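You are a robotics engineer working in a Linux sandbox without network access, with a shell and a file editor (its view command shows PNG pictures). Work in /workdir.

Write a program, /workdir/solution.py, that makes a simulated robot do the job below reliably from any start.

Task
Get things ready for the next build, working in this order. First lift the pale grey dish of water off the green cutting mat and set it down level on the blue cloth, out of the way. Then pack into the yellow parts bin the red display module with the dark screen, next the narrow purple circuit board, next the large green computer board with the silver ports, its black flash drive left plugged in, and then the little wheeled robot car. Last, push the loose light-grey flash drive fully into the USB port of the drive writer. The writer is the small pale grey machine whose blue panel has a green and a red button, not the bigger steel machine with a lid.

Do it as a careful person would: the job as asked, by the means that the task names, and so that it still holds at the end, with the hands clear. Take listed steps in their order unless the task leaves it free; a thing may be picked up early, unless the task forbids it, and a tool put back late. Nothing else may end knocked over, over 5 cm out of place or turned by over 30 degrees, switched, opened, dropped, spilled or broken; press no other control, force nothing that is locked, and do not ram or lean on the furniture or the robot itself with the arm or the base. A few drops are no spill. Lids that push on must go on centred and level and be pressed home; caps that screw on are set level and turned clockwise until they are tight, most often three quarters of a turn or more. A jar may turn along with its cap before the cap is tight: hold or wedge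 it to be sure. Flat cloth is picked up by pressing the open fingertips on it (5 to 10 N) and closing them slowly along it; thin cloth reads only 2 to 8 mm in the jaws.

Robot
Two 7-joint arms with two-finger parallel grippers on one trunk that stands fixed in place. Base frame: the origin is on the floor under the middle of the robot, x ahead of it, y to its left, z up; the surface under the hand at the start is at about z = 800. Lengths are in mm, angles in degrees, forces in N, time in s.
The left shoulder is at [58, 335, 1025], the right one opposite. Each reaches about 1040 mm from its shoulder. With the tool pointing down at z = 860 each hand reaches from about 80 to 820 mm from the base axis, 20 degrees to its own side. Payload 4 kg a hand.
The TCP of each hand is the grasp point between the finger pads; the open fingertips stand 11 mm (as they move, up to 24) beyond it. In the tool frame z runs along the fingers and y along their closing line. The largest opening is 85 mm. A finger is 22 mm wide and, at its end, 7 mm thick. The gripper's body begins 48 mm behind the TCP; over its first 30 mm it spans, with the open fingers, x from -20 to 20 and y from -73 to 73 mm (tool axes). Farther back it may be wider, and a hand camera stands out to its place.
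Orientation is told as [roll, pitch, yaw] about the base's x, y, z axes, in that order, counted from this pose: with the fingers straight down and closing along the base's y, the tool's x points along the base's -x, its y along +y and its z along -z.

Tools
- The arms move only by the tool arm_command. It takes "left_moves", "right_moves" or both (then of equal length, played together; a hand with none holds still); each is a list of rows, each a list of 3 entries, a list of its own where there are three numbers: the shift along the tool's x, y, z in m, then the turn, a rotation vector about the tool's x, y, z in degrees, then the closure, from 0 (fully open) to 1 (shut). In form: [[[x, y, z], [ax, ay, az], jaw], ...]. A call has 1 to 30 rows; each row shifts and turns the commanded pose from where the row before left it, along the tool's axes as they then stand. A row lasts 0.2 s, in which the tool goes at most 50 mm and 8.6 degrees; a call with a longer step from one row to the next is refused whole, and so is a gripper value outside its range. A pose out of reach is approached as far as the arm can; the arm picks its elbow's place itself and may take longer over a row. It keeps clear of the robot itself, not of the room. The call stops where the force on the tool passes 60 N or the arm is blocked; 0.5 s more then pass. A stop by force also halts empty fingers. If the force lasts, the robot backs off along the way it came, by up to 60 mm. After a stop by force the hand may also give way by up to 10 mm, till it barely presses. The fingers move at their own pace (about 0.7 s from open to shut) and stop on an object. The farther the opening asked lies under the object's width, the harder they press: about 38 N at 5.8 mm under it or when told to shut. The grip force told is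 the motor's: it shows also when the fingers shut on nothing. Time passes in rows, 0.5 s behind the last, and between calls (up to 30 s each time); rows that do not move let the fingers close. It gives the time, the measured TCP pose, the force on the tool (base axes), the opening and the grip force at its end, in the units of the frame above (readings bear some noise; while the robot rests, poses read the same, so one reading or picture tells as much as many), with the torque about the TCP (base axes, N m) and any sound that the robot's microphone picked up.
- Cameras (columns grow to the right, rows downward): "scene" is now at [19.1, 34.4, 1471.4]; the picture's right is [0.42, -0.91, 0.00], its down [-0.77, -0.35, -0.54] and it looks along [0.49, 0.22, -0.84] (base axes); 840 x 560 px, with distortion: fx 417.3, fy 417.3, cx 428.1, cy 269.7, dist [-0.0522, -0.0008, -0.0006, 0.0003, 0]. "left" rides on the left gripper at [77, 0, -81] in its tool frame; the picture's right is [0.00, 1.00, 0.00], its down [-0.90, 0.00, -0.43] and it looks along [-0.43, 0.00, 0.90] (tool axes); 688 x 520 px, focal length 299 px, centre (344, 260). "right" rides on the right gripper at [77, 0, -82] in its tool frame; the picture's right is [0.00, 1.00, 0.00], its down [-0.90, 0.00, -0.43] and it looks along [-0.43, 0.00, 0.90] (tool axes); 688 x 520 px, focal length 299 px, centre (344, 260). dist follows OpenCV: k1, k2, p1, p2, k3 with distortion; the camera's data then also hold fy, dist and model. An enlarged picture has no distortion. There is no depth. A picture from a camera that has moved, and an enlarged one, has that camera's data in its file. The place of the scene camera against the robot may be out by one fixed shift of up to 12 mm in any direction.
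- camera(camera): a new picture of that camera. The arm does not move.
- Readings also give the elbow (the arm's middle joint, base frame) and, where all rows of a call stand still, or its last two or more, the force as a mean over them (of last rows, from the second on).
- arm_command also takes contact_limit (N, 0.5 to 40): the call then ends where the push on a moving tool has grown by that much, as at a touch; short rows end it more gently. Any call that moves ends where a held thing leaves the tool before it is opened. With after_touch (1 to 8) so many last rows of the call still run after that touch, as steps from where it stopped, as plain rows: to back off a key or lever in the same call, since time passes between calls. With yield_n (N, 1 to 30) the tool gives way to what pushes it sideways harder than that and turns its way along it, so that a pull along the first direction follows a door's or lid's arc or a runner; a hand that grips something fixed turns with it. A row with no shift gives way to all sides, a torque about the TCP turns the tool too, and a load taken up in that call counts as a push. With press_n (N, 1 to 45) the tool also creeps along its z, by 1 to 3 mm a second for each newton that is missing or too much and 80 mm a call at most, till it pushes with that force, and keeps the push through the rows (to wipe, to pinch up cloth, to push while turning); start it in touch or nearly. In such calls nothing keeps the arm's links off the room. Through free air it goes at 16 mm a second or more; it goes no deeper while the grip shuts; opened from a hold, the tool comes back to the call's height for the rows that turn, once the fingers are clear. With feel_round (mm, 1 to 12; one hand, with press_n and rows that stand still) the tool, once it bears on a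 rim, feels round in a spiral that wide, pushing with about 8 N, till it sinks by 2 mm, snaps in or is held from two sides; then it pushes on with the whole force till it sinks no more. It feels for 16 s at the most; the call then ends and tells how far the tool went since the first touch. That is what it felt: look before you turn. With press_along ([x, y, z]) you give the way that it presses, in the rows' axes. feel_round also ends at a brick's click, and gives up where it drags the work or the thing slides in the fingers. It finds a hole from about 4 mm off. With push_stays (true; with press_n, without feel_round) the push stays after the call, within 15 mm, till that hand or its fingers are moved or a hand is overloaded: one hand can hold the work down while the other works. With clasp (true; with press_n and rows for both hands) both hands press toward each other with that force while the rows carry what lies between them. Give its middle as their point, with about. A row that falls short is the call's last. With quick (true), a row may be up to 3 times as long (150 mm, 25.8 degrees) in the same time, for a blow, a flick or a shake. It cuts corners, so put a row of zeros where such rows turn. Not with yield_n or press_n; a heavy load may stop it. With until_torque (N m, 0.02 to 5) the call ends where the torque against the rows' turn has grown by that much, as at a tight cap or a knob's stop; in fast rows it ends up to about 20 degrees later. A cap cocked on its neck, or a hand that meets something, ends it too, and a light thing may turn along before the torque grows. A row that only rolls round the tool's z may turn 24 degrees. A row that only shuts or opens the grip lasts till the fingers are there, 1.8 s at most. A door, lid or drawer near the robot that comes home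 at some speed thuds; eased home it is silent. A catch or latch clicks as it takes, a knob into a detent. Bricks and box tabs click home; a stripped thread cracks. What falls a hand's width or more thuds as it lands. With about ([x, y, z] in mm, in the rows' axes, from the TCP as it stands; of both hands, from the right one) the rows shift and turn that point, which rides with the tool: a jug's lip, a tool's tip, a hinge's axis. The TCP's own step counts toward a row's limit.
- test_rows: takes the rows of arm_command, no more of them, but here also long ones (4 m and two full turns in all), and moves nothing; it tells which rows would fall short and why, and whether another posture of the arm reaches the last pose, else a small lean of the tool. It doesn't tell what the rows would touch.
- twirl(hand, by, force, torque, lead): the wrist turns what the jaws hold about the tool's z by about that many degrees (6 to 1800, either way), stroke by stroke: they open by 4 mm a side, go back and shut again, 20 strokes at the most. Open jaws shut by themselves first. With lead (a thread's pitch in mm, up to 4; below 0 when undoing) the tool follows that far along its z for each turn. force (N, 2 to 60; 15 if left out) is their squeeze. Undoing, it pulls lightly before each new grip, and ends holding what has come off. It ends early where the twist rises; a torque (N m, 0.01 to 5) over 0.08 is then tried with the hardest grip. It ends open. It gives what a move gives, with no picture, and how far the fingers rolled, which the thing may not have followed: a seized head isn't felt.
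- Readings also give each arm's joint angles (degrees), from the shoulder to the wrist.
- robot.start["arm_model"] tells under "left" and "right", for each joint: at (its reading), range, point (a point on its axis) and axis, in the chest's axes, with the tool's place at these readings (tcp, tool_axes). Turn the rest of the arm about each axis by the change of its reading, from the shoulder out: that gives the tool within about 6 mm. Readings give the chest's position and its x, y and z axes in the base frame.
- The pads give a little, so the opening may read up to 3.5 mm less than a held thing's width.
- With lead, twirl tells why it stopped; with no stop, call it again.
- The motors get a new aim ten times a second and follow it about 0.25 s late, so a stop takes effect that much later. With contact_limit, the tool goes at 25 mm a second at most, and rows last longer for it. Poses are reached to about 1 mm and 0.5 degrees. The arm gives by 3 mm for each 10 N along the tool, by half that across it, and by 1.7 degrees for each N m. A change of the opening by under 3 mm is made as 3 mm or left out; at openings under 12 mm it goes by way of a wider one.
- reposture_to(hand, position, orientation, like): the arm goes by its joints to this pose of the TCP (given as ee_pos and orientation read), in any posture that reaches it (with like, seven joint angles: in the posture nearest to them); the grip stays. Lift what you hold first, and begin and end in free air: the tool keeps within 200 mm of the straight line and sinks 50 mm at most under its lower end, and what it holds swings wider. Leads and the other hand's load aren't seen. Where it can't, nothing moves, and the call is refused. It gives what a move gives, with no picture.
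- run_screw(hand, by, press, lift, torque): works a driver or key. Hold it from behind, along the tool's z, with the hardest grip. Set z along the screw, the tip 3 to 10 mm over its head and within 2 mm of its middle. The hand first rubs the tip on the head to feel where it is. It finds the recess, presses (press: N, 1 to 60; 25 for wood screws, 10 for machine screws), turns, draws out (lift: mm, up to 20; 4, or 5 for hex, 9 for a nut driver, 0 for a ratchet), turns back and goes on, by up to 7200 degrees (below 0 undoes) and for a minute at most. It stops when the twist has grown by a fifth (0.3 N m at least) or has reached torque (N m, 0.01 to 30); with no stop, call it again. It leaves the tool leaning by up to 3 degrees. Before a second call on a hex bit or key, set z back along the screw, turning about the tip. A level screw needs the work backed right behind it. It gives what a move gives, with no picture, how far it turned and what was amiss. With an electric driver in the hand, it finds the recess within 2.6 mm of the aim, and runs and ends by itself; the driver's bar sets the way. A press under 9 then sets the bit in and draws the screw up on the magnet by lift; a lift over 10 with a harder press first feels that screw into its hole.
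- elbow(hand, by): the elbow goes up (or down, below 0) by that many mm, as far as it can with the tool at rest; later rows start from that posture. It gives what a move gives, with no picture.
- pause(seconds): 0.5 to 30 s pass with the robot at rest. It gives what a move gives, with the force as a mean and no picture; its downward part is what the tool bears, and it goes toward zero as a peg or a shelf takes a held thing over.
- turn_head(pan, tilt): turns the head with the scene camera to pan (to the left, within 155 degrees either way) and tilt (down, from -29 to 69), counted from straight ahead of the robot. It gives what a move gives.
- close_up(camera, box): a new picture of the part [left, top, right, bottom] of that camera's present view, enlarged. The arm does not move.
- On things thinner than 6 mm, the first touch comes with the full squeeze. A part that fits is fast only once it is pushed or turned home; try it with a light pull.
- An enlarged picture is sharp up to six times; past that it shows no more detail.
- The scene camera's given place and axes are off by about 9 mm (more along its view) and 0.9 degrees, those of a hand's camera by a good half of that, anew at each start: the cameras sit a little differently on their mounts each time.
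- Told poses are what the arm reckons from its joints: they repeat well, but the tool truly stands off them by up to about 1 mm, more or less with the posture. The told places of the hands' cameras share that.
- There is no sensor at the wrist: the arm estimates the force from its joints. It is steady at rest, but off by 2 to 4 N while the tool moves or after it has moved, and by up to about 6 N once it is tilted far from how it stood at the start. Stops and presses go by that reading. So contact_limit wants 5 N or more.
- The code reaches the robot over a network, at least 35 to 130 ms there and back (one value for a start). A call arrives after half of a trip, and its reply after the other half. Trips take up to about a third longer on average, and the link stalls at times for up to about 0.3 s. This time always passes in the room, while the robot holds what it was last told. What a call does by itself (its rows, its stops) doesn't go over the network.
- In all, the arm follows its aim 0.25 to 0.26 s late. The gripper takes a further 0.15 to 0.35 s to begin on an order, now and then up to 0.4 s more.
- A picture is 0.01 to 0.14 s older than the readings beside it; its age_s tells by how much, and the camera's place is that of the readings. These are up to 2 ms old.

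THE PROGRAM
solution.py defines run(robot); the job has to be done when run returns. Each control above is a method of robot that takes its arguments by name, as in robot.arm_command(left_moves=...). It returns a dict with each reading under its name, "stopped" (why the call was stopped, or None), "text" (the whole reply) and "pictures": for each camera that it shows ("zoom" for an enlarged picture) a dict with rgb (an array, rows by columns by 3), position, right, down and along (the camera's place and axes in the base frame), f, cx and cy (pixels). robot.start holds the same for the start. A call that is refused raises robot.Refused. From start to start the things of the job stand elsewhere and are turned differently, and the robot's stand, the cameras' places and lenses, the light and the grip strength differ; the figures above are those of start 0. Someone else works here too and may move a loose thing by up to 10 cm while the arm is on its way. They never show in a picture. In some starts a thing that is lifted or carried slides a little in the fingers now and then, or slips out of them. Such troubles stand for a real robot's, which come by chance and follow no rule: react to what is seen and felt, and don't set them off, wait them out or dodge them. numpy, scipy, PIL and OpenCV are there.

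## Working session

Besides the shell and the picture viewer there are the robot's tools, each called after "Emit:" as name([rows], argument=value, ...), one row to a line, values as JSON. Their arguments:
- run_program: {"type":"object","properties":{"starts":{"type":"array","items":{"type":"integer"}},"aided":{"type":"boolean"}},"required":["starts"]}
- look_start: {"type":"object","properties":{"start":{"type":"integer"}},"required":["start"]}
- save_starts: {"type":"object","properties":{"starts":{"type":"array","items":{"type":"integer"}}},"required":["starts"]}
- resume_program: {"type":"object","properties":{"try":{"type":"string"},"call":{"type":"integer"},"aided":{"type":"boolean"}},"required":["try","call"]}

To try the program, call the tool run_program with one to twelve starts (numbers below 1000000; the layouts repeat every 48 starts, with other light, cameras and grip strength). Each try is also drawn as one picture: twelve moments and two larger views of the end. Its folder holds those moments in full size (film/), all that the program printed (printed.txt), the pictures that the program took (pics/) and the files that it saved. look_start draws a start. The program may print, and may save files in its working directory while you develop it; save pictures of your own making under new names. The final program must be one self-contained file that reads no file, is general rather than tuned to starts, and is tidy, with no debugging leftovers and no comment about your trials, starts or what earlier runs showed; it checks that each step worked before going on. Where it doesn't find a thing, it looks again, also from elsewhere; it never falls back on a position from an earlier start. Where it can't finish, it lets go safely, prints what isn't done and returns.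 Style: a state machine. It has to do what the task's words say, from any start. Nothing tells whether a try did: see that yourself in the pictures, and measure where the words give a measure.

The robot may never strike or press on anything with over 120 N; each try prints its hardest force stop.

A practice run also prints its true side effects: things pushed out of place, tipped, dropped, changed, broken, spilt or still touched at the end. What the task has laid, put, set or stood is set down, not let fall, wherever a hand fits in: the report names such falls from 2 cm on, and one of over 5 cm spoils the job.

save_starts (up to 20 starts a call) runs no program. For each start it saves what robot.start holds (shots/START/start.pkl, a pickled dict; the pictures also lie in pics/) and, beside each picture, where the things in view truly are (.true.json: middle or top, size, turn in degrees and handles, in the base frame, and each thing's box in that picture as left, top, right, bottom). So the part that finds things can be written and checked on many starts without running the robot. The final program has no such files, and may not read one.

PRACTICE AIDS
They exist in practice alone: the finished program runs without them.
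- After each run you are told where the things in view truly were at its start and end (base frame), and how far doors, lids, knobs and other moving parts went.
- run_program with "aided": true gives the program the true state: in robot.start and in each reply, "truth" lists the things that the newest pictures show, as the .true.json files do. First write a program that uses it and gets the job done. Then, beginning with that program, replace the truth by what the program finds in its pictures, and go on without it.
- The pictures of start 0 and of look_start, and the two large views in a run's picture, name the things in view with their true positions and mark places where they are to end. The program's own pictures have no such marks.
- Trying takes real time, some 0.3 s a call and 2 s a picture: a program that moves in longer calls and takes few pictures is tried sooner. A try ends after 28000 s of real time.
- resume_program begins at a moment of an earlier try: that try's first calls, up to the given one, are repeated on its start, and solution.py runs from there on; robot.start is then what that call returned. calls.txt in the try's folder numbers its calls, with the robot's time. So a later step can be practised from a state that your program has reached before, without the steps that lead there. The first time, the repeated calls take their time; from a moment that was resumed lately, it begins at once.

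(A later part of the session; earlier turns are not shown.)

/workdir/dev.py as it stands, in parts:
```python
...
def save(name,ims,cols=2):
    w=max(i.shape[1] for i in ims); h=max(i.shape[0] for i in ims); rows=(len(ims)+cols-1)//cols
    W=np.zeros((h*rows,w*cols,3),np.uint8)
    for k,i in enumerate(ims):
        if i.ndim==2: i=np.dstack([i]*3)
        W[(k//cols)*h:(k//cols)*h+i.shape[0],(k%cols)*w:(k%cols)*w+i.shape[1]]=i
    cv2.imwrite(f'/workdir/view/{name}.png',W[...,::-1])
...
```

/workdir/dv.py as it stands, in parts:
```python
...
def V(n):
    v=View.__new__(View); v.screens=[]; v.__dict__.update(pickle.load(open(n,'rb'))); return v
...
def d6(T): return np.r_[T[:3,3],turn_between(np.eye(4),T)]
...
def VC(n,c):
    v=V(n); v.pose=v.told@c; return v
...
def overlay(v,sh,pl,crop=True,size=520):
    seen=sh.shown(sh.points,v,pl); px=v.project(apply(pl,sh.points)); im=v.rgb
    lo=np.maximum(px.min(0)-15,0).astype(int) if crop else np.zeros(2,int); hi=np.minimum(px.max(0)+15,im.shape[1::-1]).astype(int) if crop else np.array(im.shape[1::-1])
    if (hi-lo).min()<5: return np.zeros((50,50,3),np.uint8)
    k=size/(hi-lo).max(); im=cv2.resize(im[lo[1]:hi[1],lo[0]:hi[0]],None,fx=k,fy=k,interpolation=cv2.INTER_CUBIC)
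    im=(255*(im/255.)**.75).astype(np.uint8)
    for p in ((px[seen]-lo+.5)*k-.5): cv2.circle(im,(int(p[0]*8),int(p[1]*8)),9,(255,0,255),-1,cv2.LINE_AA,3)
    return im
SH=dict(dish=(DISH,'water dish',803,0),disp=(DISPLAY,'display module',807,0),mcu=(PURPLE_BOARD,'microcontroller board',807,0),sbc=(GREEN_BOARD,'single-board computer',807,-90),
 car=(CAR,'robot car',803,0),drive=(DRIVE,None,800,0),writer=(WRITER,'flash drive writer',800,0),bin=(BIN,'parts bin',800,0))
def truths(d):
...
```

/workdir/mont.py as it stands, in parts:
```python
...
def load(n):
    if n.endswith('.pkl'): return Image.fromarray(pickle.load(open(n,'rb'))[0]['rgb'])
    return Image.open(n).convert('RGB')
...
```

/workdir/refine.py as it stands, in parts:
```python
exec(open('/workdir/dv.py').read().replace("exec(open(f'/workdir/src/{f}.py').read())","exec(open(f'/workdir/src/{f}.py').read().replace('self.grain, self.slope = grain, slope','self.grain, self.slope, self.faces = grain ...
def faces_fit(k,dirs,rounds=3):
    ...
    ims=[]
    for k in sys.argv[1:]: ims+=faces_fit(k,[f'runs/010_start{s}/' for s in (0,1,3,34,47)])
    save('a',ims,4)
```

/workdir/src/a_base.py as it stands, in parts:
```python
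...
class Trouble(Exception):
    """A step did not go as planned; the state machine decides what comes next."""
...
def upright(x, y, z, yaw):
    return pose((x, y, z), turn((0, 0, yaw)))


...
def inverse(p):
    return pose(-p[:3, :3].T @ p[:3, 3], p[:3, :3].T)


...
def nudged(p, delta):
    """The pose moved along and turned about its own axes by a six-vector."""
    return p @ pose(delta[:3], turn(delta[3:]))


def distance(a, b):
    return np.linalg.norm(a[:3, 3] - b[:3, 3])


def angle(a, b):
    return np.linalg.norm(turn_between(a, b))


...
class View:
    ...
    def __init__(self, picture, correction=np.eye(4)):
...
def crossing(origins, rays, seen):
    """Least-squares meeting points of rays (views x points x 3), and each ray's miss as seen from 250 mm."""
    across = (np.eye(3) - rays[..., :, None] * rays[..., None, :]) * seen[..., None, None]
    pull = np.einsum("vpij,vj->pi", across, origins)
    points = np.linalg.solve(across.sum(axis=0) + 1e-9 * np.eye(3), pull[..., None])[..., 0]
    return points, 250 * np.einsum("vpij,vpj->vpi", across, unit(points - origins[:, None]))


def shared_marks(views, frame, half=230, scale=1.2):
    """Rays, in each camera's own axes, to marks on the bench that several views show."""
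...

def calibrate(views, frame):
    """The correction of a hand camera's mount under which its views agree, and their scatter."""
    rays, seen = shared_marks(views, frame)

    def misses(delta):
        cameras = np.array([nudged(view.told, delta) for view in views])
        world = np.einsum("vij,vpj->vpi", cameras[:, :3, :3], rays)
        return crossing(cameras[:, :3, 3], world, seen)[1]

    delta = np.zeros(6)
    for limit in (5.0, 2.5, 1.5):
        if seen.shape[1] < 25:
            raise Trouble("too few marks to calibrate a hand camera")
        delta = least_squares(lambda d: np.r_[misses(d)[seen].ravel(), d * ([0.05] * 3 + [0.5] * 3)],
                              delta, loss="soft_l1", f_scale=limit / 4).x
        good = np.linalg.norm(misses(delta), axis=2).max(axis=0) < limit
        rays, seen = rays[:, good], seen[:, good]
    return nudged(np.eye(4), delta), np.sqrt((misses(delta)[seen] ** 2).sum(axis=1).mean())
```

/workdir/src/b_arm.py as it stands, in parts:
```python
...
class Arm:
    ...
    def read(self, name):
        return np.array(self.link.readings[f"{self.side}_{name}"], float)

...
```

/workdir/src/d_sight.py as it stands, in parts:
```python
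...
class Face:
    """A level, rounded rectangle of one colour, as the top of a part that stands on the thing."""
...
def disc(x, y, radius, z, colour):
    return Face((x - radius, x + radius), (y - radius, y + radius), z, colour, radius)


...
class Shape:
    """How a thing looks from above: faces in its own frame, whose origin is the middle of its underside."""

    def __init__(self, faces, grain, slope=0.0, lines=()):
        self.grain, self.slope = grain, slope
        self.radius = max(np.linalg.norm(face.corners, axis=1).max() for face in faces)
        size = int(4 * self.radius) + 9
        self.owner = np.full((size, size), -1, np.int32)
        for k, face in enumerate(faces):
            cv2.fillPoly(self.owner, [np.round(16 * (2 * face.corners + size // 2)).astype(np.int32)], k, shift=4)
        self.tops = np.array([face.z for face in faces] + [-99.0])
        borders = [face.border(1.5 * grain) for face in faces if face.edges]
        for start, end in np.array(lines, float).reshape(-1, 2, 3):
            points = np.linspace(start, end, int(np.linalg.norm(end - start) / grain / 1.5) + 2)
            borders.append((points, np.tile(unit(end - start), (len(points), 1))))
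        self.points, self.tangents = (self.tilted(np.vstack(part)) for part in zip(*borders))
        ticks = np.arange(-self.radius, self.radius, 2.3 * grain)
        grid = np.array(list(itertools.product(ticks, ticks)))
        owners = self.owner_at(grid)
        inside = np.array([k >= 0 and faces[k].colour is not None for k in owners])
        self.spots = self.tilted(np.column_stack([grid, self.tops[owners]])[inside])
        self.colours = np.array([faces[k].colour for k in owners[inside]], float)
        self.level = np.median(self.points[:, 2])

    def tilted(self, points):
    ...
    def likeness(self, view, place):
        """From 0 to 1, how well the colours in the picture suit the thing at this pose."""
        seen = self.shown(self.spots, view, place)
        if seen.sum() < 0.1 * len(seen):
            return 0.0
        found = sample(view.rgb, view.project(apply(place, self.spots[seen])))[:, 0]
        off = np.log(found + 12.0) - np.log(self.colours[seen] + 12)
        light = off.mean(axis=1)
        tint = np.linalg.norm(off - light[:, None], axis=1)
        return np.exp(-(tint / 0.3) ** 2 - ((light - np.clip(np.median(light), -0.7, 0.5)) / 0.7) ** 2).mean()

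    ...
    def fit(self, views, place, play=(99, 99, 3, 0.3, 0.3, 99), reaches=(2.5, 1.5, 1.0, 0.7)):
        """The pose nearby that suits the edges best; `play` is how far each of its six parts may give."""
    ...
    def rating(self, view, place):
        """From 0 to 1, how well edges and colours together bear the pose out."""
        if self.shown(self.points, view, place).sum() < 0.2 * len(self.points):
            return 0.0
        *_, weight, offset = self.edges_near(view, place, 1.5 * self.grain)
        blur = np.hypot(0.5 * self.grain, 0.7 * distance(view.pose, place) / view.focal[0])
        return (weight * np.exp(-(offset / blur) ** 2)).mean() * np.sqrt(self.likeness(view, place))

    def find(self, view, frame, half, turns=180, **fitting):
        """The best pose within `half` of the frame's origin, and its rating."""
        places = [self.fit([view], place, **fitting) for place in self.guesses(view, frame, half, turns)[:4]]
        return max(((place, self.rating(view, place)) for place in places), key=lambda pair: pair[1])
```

View /workdir/view/a.png

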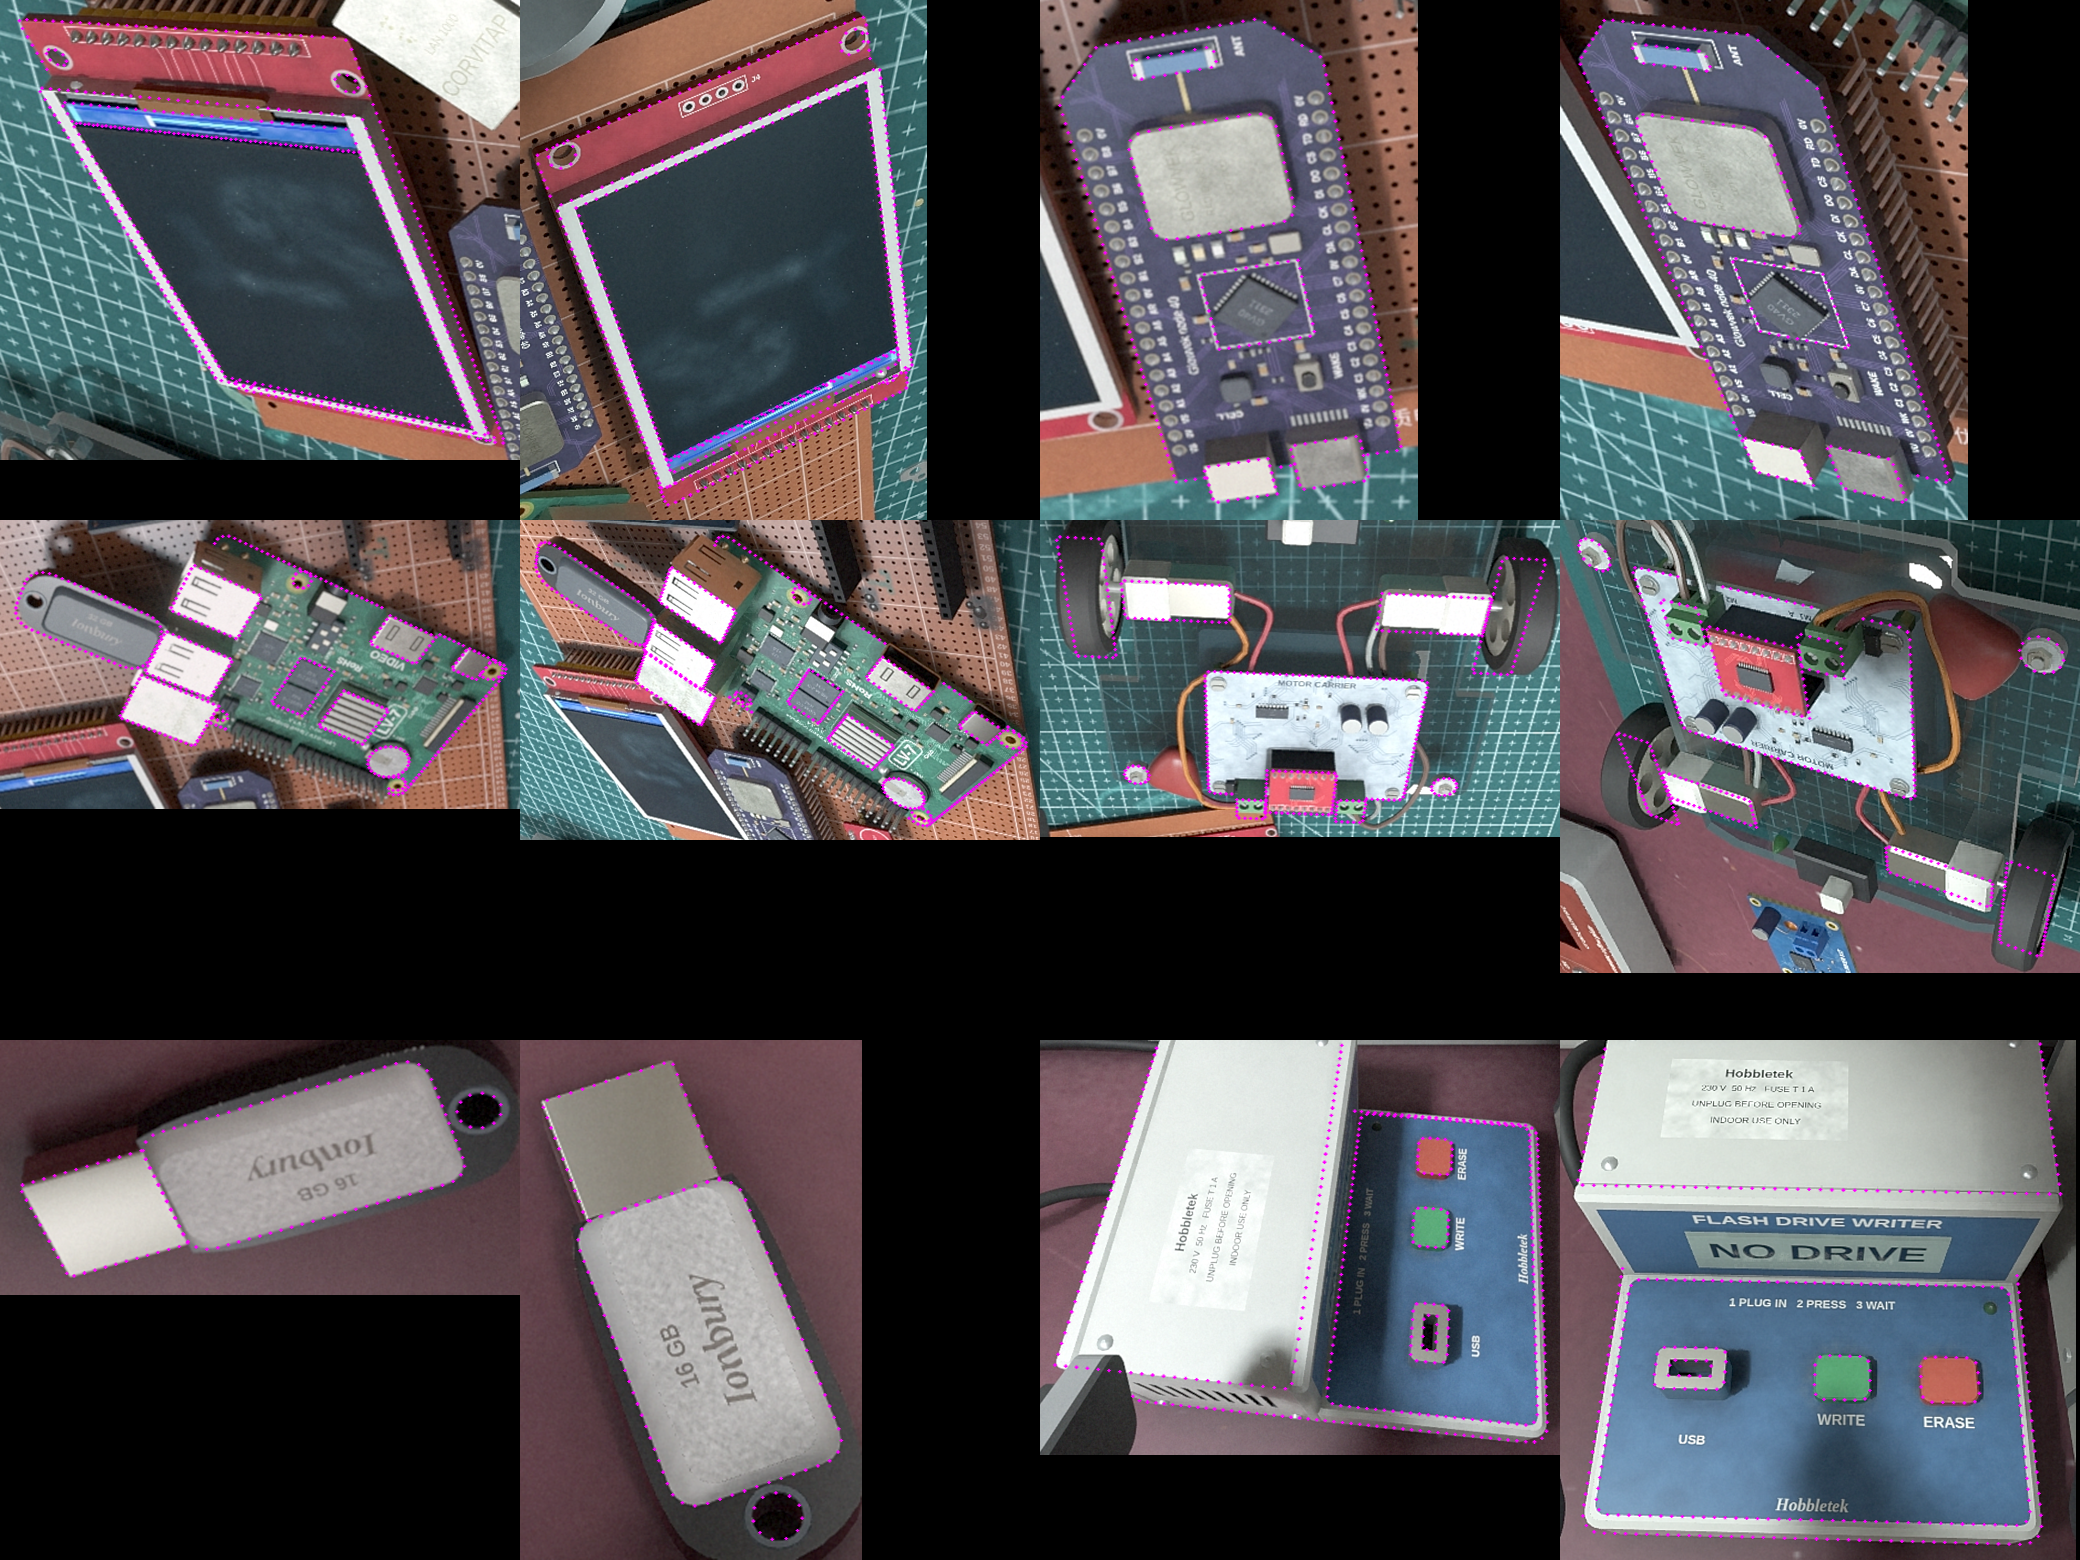

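```bash
cd /workdir && cat > src/e_shapes.py <<'E'


# ---------------------------------------------------------------- how the things of the job look

SILVER, WHITE, BLACK = (165, 168, 165), (200, 208, 205), (50, 54, 54)

DISH = Shape([Face((-42.7, 42.7), (-62.3, 62.3), 32, (165, 180, 190), 13),
              Face((-40.2, 40.2), (-59.8, 59.8), 31.9, (125, 138, 143), 10.5)], grain=1.5)

DISPLAY = Shape([Face((-43, 43), (-25, 25), 5.6, (170, 65, 80), 1),
                 Face((-36.3, 32.8), (-25, 25), 8.7, WHITE),
                 Face((-34.8, 26.2), (-22.5, 22.5), 8.7, (50, 66, 75)),
                 Face((26.2, 30), (-22.5, 22.5), 8.7, (62, 105, 200))], grain=1.0, slope=0.105)

PURPLE_BOARD = Shape([Face(None, None, 10, (68, 70, 95), corners=[(-31.4, -14.2), (26.8, -14.2), (32.9, -8.5),
                                                                  (32.9, 8.5), (26.8, 14.2), (-31.4, 14.2)]),
                      Face((8, 22.8), (-8, 8), 12.2, SILVER, 2),
                      Face((-32.7, -25), (-9.6, -1.2), 13.1, SILVER),
                      Face((-31.3, -25.1), (1.5, 9.4), 14.6, WHITE),
                      Face((28.8, 31.3), (-3.2, 5.4), 11.2, (85, 115, 145)),
                      Face((-10.8, 0.8), (-6.8, 4.6), 10, None)], grain=0.8)

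GREEN_BOARD = Shape([Face((-46.2, 40.6), (-28.4, 28.4), 2, (50, 90, 74), 3),
                     Face((-22.6, -8.2), (-2.9, 11.4), 6.6, SILVER),
                     Face((-4, 6), (-5.1, 12.9), 3, (71, 82, 85)),
                     Face((-20.2, -6.2), (-29.9, -20), 7.1, (120, 122, 115)),
                     Face((-38.6, -30.6), (-29.9, -22.1), 5.1, (120, 122, 115)),
                     Face((-39, 12.3), (22.7, 27.7), 6, BLACK, edges=False),
                     disc(-33.7, 15, 6.1, 5.1, SILVER),
                     Face((26.4, 43.8), (-24.5, -10.5), 17.5, SILVER),
                     Face((25.8, 43.5), (-6.1, 7.9), 17.8, SILVER),
                     Face((22, 43.5), (10.6, 26.6), 16, SILVER),
                     Face((43.6, 77.3), (-7.6, 9.7), 16.8, (69, 75, 78), 5)], grain=1.0)

CAR = Shape([Face((-2.1, 51.5), (-28, 40), 19, (185, 205, 218), 2),
             Face((29, 48.8), (-8.1, 14.2), 29, (190, 75, 80)),
             *(Face((43, 52.5), ys, 28.5, (95, 140, 105)) for ys in ((-17.6, -8), (15.7, 25.2))),
             *(Face((-33.6, -21.5), ys, 21.6, WHITE) for ys in ((-50, -20.5), (21, 51))),
             *(Face((-46.5, -8.5), ys, 22, BLACK, edges=False) for ys in ((-62.5, -52.5), (52.5, 62.5))),
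             *(disc(48.4, y, 4.4, 14.5, SILVER) for y in (-53.5, 54.7))], grain=1.3)

DRIVE = Shape([Face((-23, 11), (-8.5, 8.5), 4.5, (36, 33, 33), 5, edges=False),
               Face((-16.3, 10.9), (-7.3, 7.3), 5.9, (138, 135, 133), 2.2),
               Face((11, 23), (-6, 6), 5.8, (125, 120, 108)),
               disc(-19.4, 0, 2, 6.2, None)], grain=0.7)

WRITER = Shape([Face((-65, 65), (-74, 74), 29, SILVER, 6),
                Face((-61.1, 61.1), (-69.5, 2.9), 31, (59, 91, 130), 4),
                Face((-0.2, 16.2), (-36.3, -22.7), 35, (67, 149, 97), 3),
                Face((31.8, 48.4), (-36.3, -22.7), 35, (176, 78, 63), 3),
                Face((-46, -25.8), (-35.9, -23.7), 43, (115, 117, 115), 2.5),
                Face((-42.2, -29.6), (-32.3, -27.3), 43, (23, 25, 25)),
                Face((-64.5, 64.5), (4, 74), 78, WHITE)], grain=2.0)

BIN = Shape([Face((-72.7, 72.7), (-115.2, 115.2), 4, (115, 88, 20), edges=False)], grain=2.5,
            lines=[[(s * 75, -114, 125), (s * 75, 114, 125)] for s in (-1, 1)]
            + [[(-71, 117.5, 125), (71, 117.5, 125)], [(-62, -117.5, 65), (62, -117.5, 65)]]
            + [[(s * 63, -117.5, 125), (s * 71, -117.5, 125)] for s in (-1, 1)])
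E
cat > /tmp/a.py <<'E'
exec(open('/workdir/dv.py').read())
cs=[(620,170),(620,-200),(880,0),(380,250),(380,-200)]
for s in (0,1,3,34,47):
  d=f'runs/010_start{s}/'; T=truths(d); vs=[V(d+f'tile_{i}.pkl') for i in range(5)]
  for k in SH:
    sh=SH[k][0]; out=''; t=time.time()
    for v,c in zip(vs,cs):
        pl,r=sh.find(v,upright(*c,804,0),(150,200),play=(99,99,15,1,1,99))
        ok=distance(pl,T[k])<45 and (angle(pl,T[k])<8 or k=='dish')
        out+=' %.2f%s'%(r,'*' if ok else ' ')
    print(s,'%-6s'%k,out,'%.1fs'%(time.time()-t))
E
python /tmp/a.py
```

```text
0 dish    0.60* 0.24  0.27  0.17  0.10  7.6s
0 disp    0.73* 0.24  0.23  0.18  0.15  12.8s
0 mcu     0.73* 0.26  0.27  0.18  0.12  16.5s
0 sbc     0.66* 0.48* 0.28  0.11  0.12  22.7s
0 car     0.68* 0.24  0.15  0.16  0.14  12.1s
0 drive   0.50  0.81* 0.47  0.32  0.36  14.9s
0 writer  0.38  0.26  0.80* 0.09  0.08  7.2s
0 bin     0.01  0.28  0.02  0.01  0.58* 6.9s
1 dish    0.49* 0.28  0.29  0.39  0.23  8.6s
1 disp    0.66* 0.27  0.24  0.16  0.22  13.0s
1 mcu     0.71* 0.25  0.28  0.13  0.20  16.9s
1 sbc     0.66* 0.64* 0.21  0.10  0.16  23.2s
1 car     0.66* 0.19  0.23  0.35  0.10  12.4s
1 drive   0.45  0.77* 0.34  0.25  0.24  15.0s
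1 writer  0.32  0.21  0.67* 0.08  0.11  7.5s
1 bin     0.01  0.20  0.01  0.01  0.49* 7.0s
3 dish    0.40* 0.32  0.43  0.36* 0.30  9.1s
3 disp    0.63* 0.24  0.19  0.23  0.22  13.3s
3 mcu     0.74* 0.28  0.30  0.29  0.22  17.5s
3 sbc     0.66* 0.17  0.17  0.24  0.19  22.5s
3 car     0.69* 0.22  0.26  0.26  0.14  12.4s
3 drive   0.51  0.81* 0.38  0.47  0.42  14.8s
3 writer  0.31  0.26  0.72* 0.35  0.14  7.5s
3 bin     0.19  0.22  0.01  0.09  0.57* 7.2s
34 dish    0.64* 0.25  0.36  0.16  0.09  8.7s
34 disp    0.57* 0.68* 0.12  0.19  0.04  13.1s
34 mcu     0.68* 0.69* 0.27  0.19  0.29  15.2s
34 sbc     0.22  0.62* 0.27  0.11  0.15  22.3s
34 car     0.67* 0.32  0.36  0.16  0.21  12.4s
34 drive   0.41  0.75* 0.39  0.34  0.19  15.2s
34 writer  0.23  0.25  0.48  0.10  0.11  7.5s
34 bin     0.01  0.34  0.02  0.01  0.55* 7.0s
47 dish    0.55* 0.23  0.33  0.18  0.19  8.6s
47 disp    0.63* 0.21  0.22  0.14  0.18  11.7s
47 mcu     0.74* 0.26  0.27  0.26  0.21  14.7s
47 sbc     0.53* 0.48* 0.22  0.24  0.21  19.7s
47 car     0.68* 0.18  0.20  0.38  0.23  12.4s
47 drive   0.43  0.81* 0.47  0.47  0.39  12.7s
47 writer  0.32  0.23  0.69* 0.26  0.25  6.4s
47 bin     0.01  0.18  0.01  0.00  0.66* 6.4s
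```

```bash
cd /workdir && cat > /tmp/a.py <<'E'
exec(open('/workdir/dv.py').read())
cs=[(620,170),(620,-200),(880,0),(380,250),(380,-200)]
ims=[]
for s,k,i in [(34,'writer',2),(3,'dish',0),(3,'dish',2),(3,'drive',0),(1,'writer',2),(1,'bin',4)]:
    d=f'runs/010_start{s}/'; T=truths(d); v=V(d+f'tile_{i}.pkl'); sh=SH[k][0]
    pl,r=sh.find(v,upright(*cs[i],804,0),(150,200),play=(99,99,15,1,1,99)); print(d6(inverse(T[k])@pl),r)
    ims.append(overlay(v,sh,pl,size=400))
ims.append(cv2.resize(V('runs/010_start34/writer_1.pkl').rgb,(400,302)))
ims.append(cv2.resize(V('runs/010_start34/tile_2.pkl').rgb,(400,267)))
save('a',ims,4)
E
python /tmp/a.py
```

```text
[-41.68  11.52  17.11   0.59  -0.04  -1.13] 0.47847898053928395
[-6.29 -3.4  11.89 -0.45 -1.3  -1.73] 0.3963536721657127
[ 424.09 -316.87    2.5     0.44   -0.01  103.27] 0.428895734653757
[ 13.15 200.66   5.64  -0.31   0.35 130.99] 0.5108737307470231
[-11.59  -9.45  -6.51  -0.2   -0.04  -0.58] 0.6692715684178373
[ 9.76 -3.03 -8.71  1.19 -1.58 -0.64] 0.48557968115087763
```

View /workdir/view/a.png

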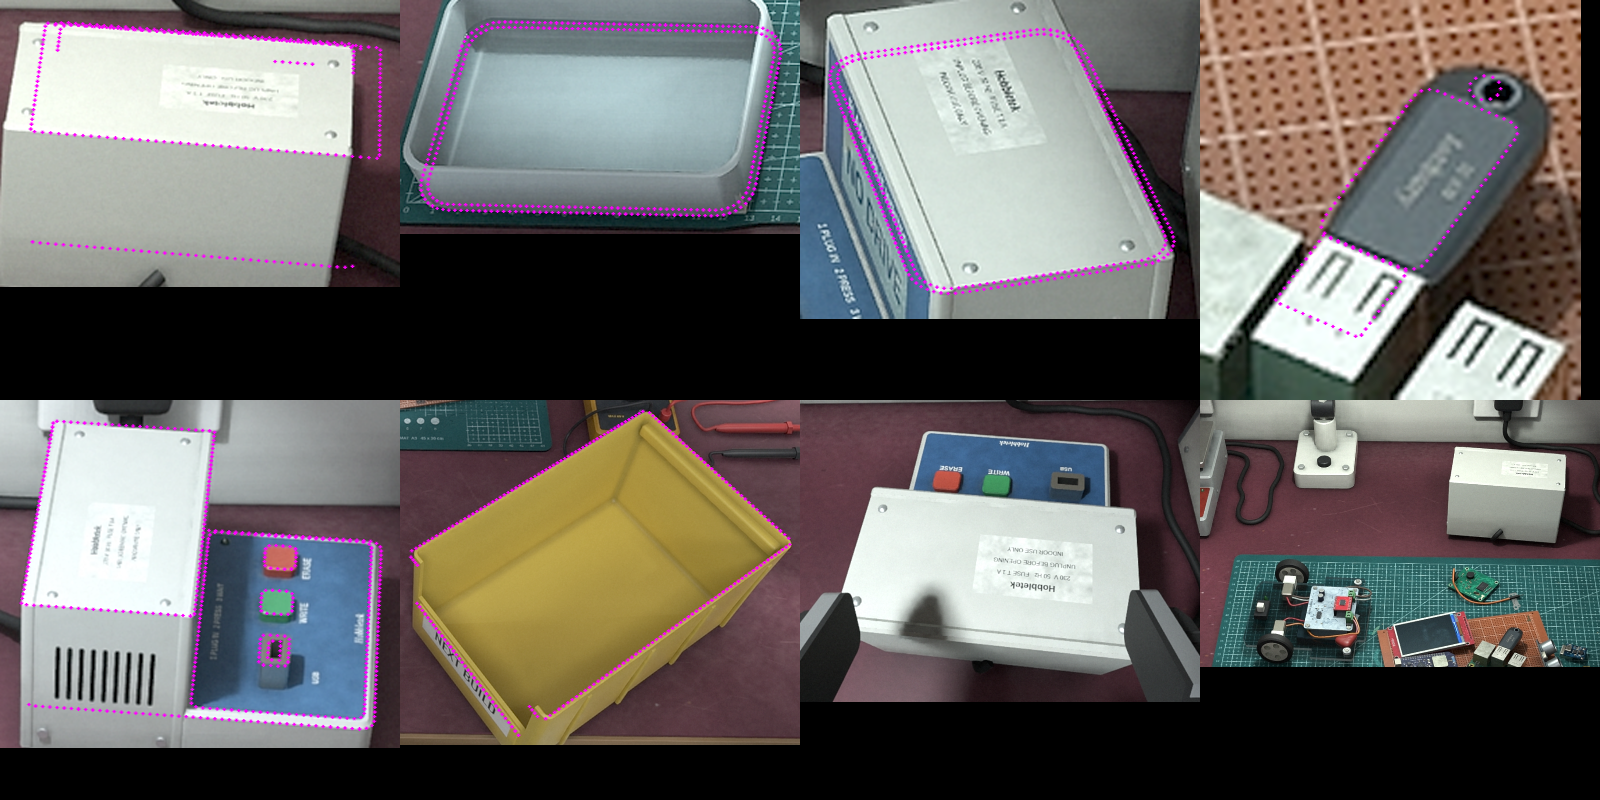

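```bash
cd /workdir && python - <<'E'
s=open('src/d_sight.py').read()
s=s.replace('''        self.colours = np.array([faces[k].colour for k in owners[inside]], float)
''','''        self.colours = np.array([faces[k].colour for k in owners[inside]], float)
        self.weights = np.bincount(owners[inside])[owners[inside]] ** -0.6
''')
s=s.replace('''        return np.exp(-(tint / 0.3) ** 2 - ((light - np.clip(np.median(light), -0.7, 0.5)) / 0.7) ** 2).mean()''',
'''        light -= np.clip(np.median(light), -0.6, 0.5)
        return np.average(np.exp(-(tint / 0.3) ** 2 - (light / 0.7) ** 2), weights=self.weights[seen])''')
s=s.replace("def __init__(self, faces, grain, slope=0.0, lines=()):","def __init__(self, faces, grain, slope=0.0, lines=()):")
open('src/d_sight.py','w').write(s)
s=open('src/e_shapes.py').read()
s=s.replace('''DISH = Shape([Face((-42.7''','''MAT = Shape([Face((-150, 150), (-225, 225), 3, (35, 80, 80), 8)], grain=4.0)

CLOTH = Shape([Face((-110, 110), (-109, 109), 2, (58, 80, 100))], grain=6.0)

DISH = Shape([Face((-42, 42), (-61.5, 61.5), 1, None, 13),
              Face((-42.7''')
s=s.replace('''WRITER = Shape([Face((-65, 65), (-74, 74), 29, SILVER, 6),''','''WRITER = Shape([Face((-65, 65), (-74, 74), 3, None, 6),
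                Face((-65, 65), (-74, 10), 29.5, SILVER, 6),''')
open('src/e_shapes.py','w').write(s)
s=open('src/a_base.py').read()
i=s.index('def calibrate(')
s=s[:i]+'''def calibrate(views, overview, frame):
    """Corrections of the hand camera's and the head camera's mounts under which all their views agree."""
    rays, seen = shared_marks([*views, overview], frame)

    def misses(delta):
        cameras = np.array([nudged(view.told, delta[:6]) for view in views] + [nudged(overview.told, delta[6:])])
        world = np.einsum("vij,vpj->vpi", cameras[:, :3, :3], rays)
        return crossing(cameras[:, :3, 3], world, seen)[1]

    delta = np.zeros(12)
    firmness = np.repeat([0.05, 0.5, 0.03, 0.4], 3)
    for limit in (5.0, 2.5, 1.5):
        if seen.shape[1] < 25 or seen[-1].sum() < 8:
            raise Trouble("too few marks to calibrate the cameras")
        delta = least_squares(lambda d: np.r_[misses(d)[seen].ravel(), d * firmness],
                              delta, loss="soft_l1", f_scale=limit / 4).x
        good = np.linalg.norm(misses(delta), axis=2).max(axis=0) < limit
        rays, seen = rays[:, good], seen[:, good]
    return nudged(np.eye(4), delta[:6]), nudged(np.eye(4), delta[6:])
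'''
open('src/a_base.py','w').write(s)
E
cat > /tmp/a.py <<'E'
exec(open('/workdir/dv.py').read())
cs=[(620,170),(620,-200),(880,0),(380,250),(380,-200)]
for s in (0,1,3,34,47):
  d=f'runs/010_start{s}/'; T=truths(d); sc=V(d+'scene.pkl')
  t=time.time(); mat,r=MAT.find(sc,upright(600,0,800,0),(300,400),turns=90,play=(99,99,15,1,1,99)); cl,r2=CLOTH.find(sc,upright(500,0,800,0),(350,600),turns=45,play=(99,99,15,1,1,99))
  off=T['disp'][:2,3]-[686,43]
  print(s,'mat',np.round(d6(mat)-[*(off+[674,50]),800,0,0,0],1),round(r,2),'cloth',np.round(d6(cl)-[*(off+[374,350]),800,0,0,0],1),round(r2,2),round(time.time()-t,1))
  vs=[V(n) for n in sorted(glob.glob(d+'cal_left_*.pkl'))]; ov=V(d+'tile_0.pkl'); old=d6(inverse(V(d+'car_1.pkl').told)@V(d+'car_1.pkl').pose)
  for v in vs: v.pose=v.told
  t=time.time(); a,b=calibrate(vs,ov,upright(*(off+[600,50]),805,0)); print('  cal',np.round(d6(a)-old,2),np.round(d6(b),1),round(time.time()-t,1)); pickle.dump(b,open(d+'head.pkl','wb'))
  sc.pose=sc.told@b; mat=MAT.fit([sc],MAT.find(sc,upright(*mat[:2,3],800,0),40,turns=6)[0]); cl=CLOTH.find(sc,upright(*cl[:2,3],800,0),40,turns=45)[0]
  print('  mat',np.round(d6(mat)-[*(off+[674,50]),800,0,0,0],1),'cloth',np.round(d6(cl)-[*(off+[374,350]),800,0,0,0],1))
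  vs=[VC(d+f'tile_{i}.pkl',b) for i in range(5)]
  for k,ii in [('dish',(0,2)),('drive',(1,0)),('writer',(2,0,1)),('bin',(4,))]:
    sh=SH[k][0]; out=''
    for i in ii:
        pl,r=sh.find(vs[i],upright(*cs[i],802,0),(150,200))
        out+=' %.2f %s'%(r,np.round(d6(inverse(T[k])@pl)[[0,1,2,5]],1) if i==ii[0] else '')
    print('  ',k,out)
E
python /tmp/a.py
```

```text
0 mat [ 7.8 -5.5 -8.3 -0.2 -0.5  0.3] 0.44 cloth [  8.5 -10.7  -5.5  -0.1   0.2   1.1] 0.63 1.5
  cal [-0.03  0.08  0.03  0.01  0.01  0.  ] [  1.4  -1.  -10.3  -0.3  -0.3  -0. ] 2.4
  mat [ 0.4 -1.  -1.8 -0.   0.   0.6] cloth [ 0.7 -4.9 -0.2 -0.   0.   1.1]
   dish  0.54 [   1.2   -1.1   -2.4 -179.9] 0.25 
   drive  0.76 [-1.8  1.7  3.4  0.3] 0.43 
   writer  0.79 [-0.2 -3.  -0.   0.8] 0.30  0.19 
   bin  0.65 [0.4 1.8 1.1 0.5]
1 mat [ -6.8  -5.1 -10.    0.3  -0.1  -0.6] 0.48 cloth [-2.2 -4.6 -1.3 -0.   0.1  0. ] 0.63 1.2
  cal [-0.02 -0.04 -0.07 -0.    0.    0.  ] [10.1 -3.6  4.   0.4 -0.8 -0.8] 2.1
  mat [ 2.4  0.3 -4.5  0.1  0.1  0.5] cloth [ 1.6 -4.9  0.   0.   0.   1.3]
   dish  0.56 [  -1.    -1.6   -0.9 -179.7] 0.24 
   drive  0.71 [-3.1  4.6  3.3  0.4] 0.42 
   writer  0.67 [-2.7  1.6 -0.1  0.5] 0.25  0.16 
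   bin  0.38 [-2.8  1.3 -2.1  0.9]
3 mat [20.  -2.2 -0.3  0.8 -0.5 -0.9] 0.42 cloth [11.   7.9 18.1  0.5  0.1  0.1] 0.6 1.4
  cal [ 0.02 -0.01 -0.04 -0.   -0.    0.01] [-0.   4.2 13.3 -0.3  0.1 -1.6] 2.2
  mat [-0.   1.2 -1.4  0.  -0.1  0.4] cloth [ 1.9 -0.7 -0.1  0.   0.   0.9]
   dish  0.52 [   1.8    2.    -2.2 -179.9] 0.31 
   drive  0.79 [-1.3  3.4  3.3  0.2] 0.45 
   writer  0.63 [-0.3 -2.9 -0.   0.7] 0.18  0.26 
   bin  0.60 [ 0.2  0.2  0.2 -0.1]
34 mat [ -4.2 -25.6   7.8  -0.1  -0.3  -1.3] 0.44 cloth [  6.1 -18.1   5.8   0.    0.1  -0.6] 0.62 1.3
  cal [ 0.05  0.06  0.02  0.01 -0.01 -0.01] [15.2  3.8 14.8  0.4 -2.2 -2. ] 2.1
  mat [ 3.7  0.2 -0.9  0.1 -0.4  1.2] cloth [-0.5 -9.2  0.   0.   0.   2.3]
   dish  0.56 [  -2.2    2.4   -1.9 -178.9] 0.25 
   drive  0.64 [6.4 1.9 3.4 1. ] 0.38 
   writer  0.44 [ 0.8 -8.2  1.6  0.6] 0.19  0.14 
   bin  0.45 [   5.8    4.7   -0.5 -178.9]
47 mat [14.2  6.1 -6.4 -0.3 -1.1  0.3] 0.4 cloth [-7.1  4.1  8.6  0.   0.1  1.4] 0.62 1.2
  cal [ 0.01  0.01  0.05  0.   -0.    0.01] [ 5.1  0.1 24.1 -0.2 -0.1  0.6] 2.0
  mat [ 0.  -0.9 -3.7 -0.1 -0.4 -0.2] cloth [ 4.1 -4.5 -0.2 -0.   0.   0.6]
   dish  0.57 [  2.7   1.6   1.2 179.7] 0.32 
   drive  0.79 [-5.6  3.4  3.2 -0.5] 0.44 
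   writer  0.83 [ 1.5 -3.5  0.   0.2] 0.26  0.20 
   bin  0.50 [-1.2 -0.5 -5.3 -0.3]
```

```bash
cd /workdir && cat > /tmp/a.py <<'E'
exec(open('/workdir/dv.py').read())
ims=[]
for s in (34,1):
  d=f'runs/010_start{s}/'; T=truths(d); v=VC(d+'tile_4.pkl',pickle.load(open(d+'head.pkl','rb')))
  for fl in (0,180):
    pl=BIN.fit([v],T['bin']@upright(0,0,0,fl),reaches=(4,2.5,1.5,1,.7)); print(s,fl,BIN.rating(v,pl),d6(inverse(T['bin'])@pl)); ims.append(overlay(v,BIN,pl,size=500))
d='runs/010_start1/'; T=truths(d)
for k in (1,2,3,4):
    v=V(d+f'bin_{k}.pkl'); pl=BIN.fit([v],T['bin']); ims.append(overlay(v,BIN,pl,size=500))
save('a',ims,4)
E
python /tmp/a.py
```

```text
34 0 0.5740948324691786 [ 7.22 -7.04 -2.09  0.17  0.    1.21]
34 180 0.4532973212007794 [   6.38    4.57   -1.3    -0.11    0.03 -178.86]
1 0 0.37068197310984985 [-2.64  2.1  -3.25 -0.06 -0.06  0.78]
1 180 0.27891390755193385 [  -2.85    5.22   -7.64    0.35    0.05 -179.12]
```

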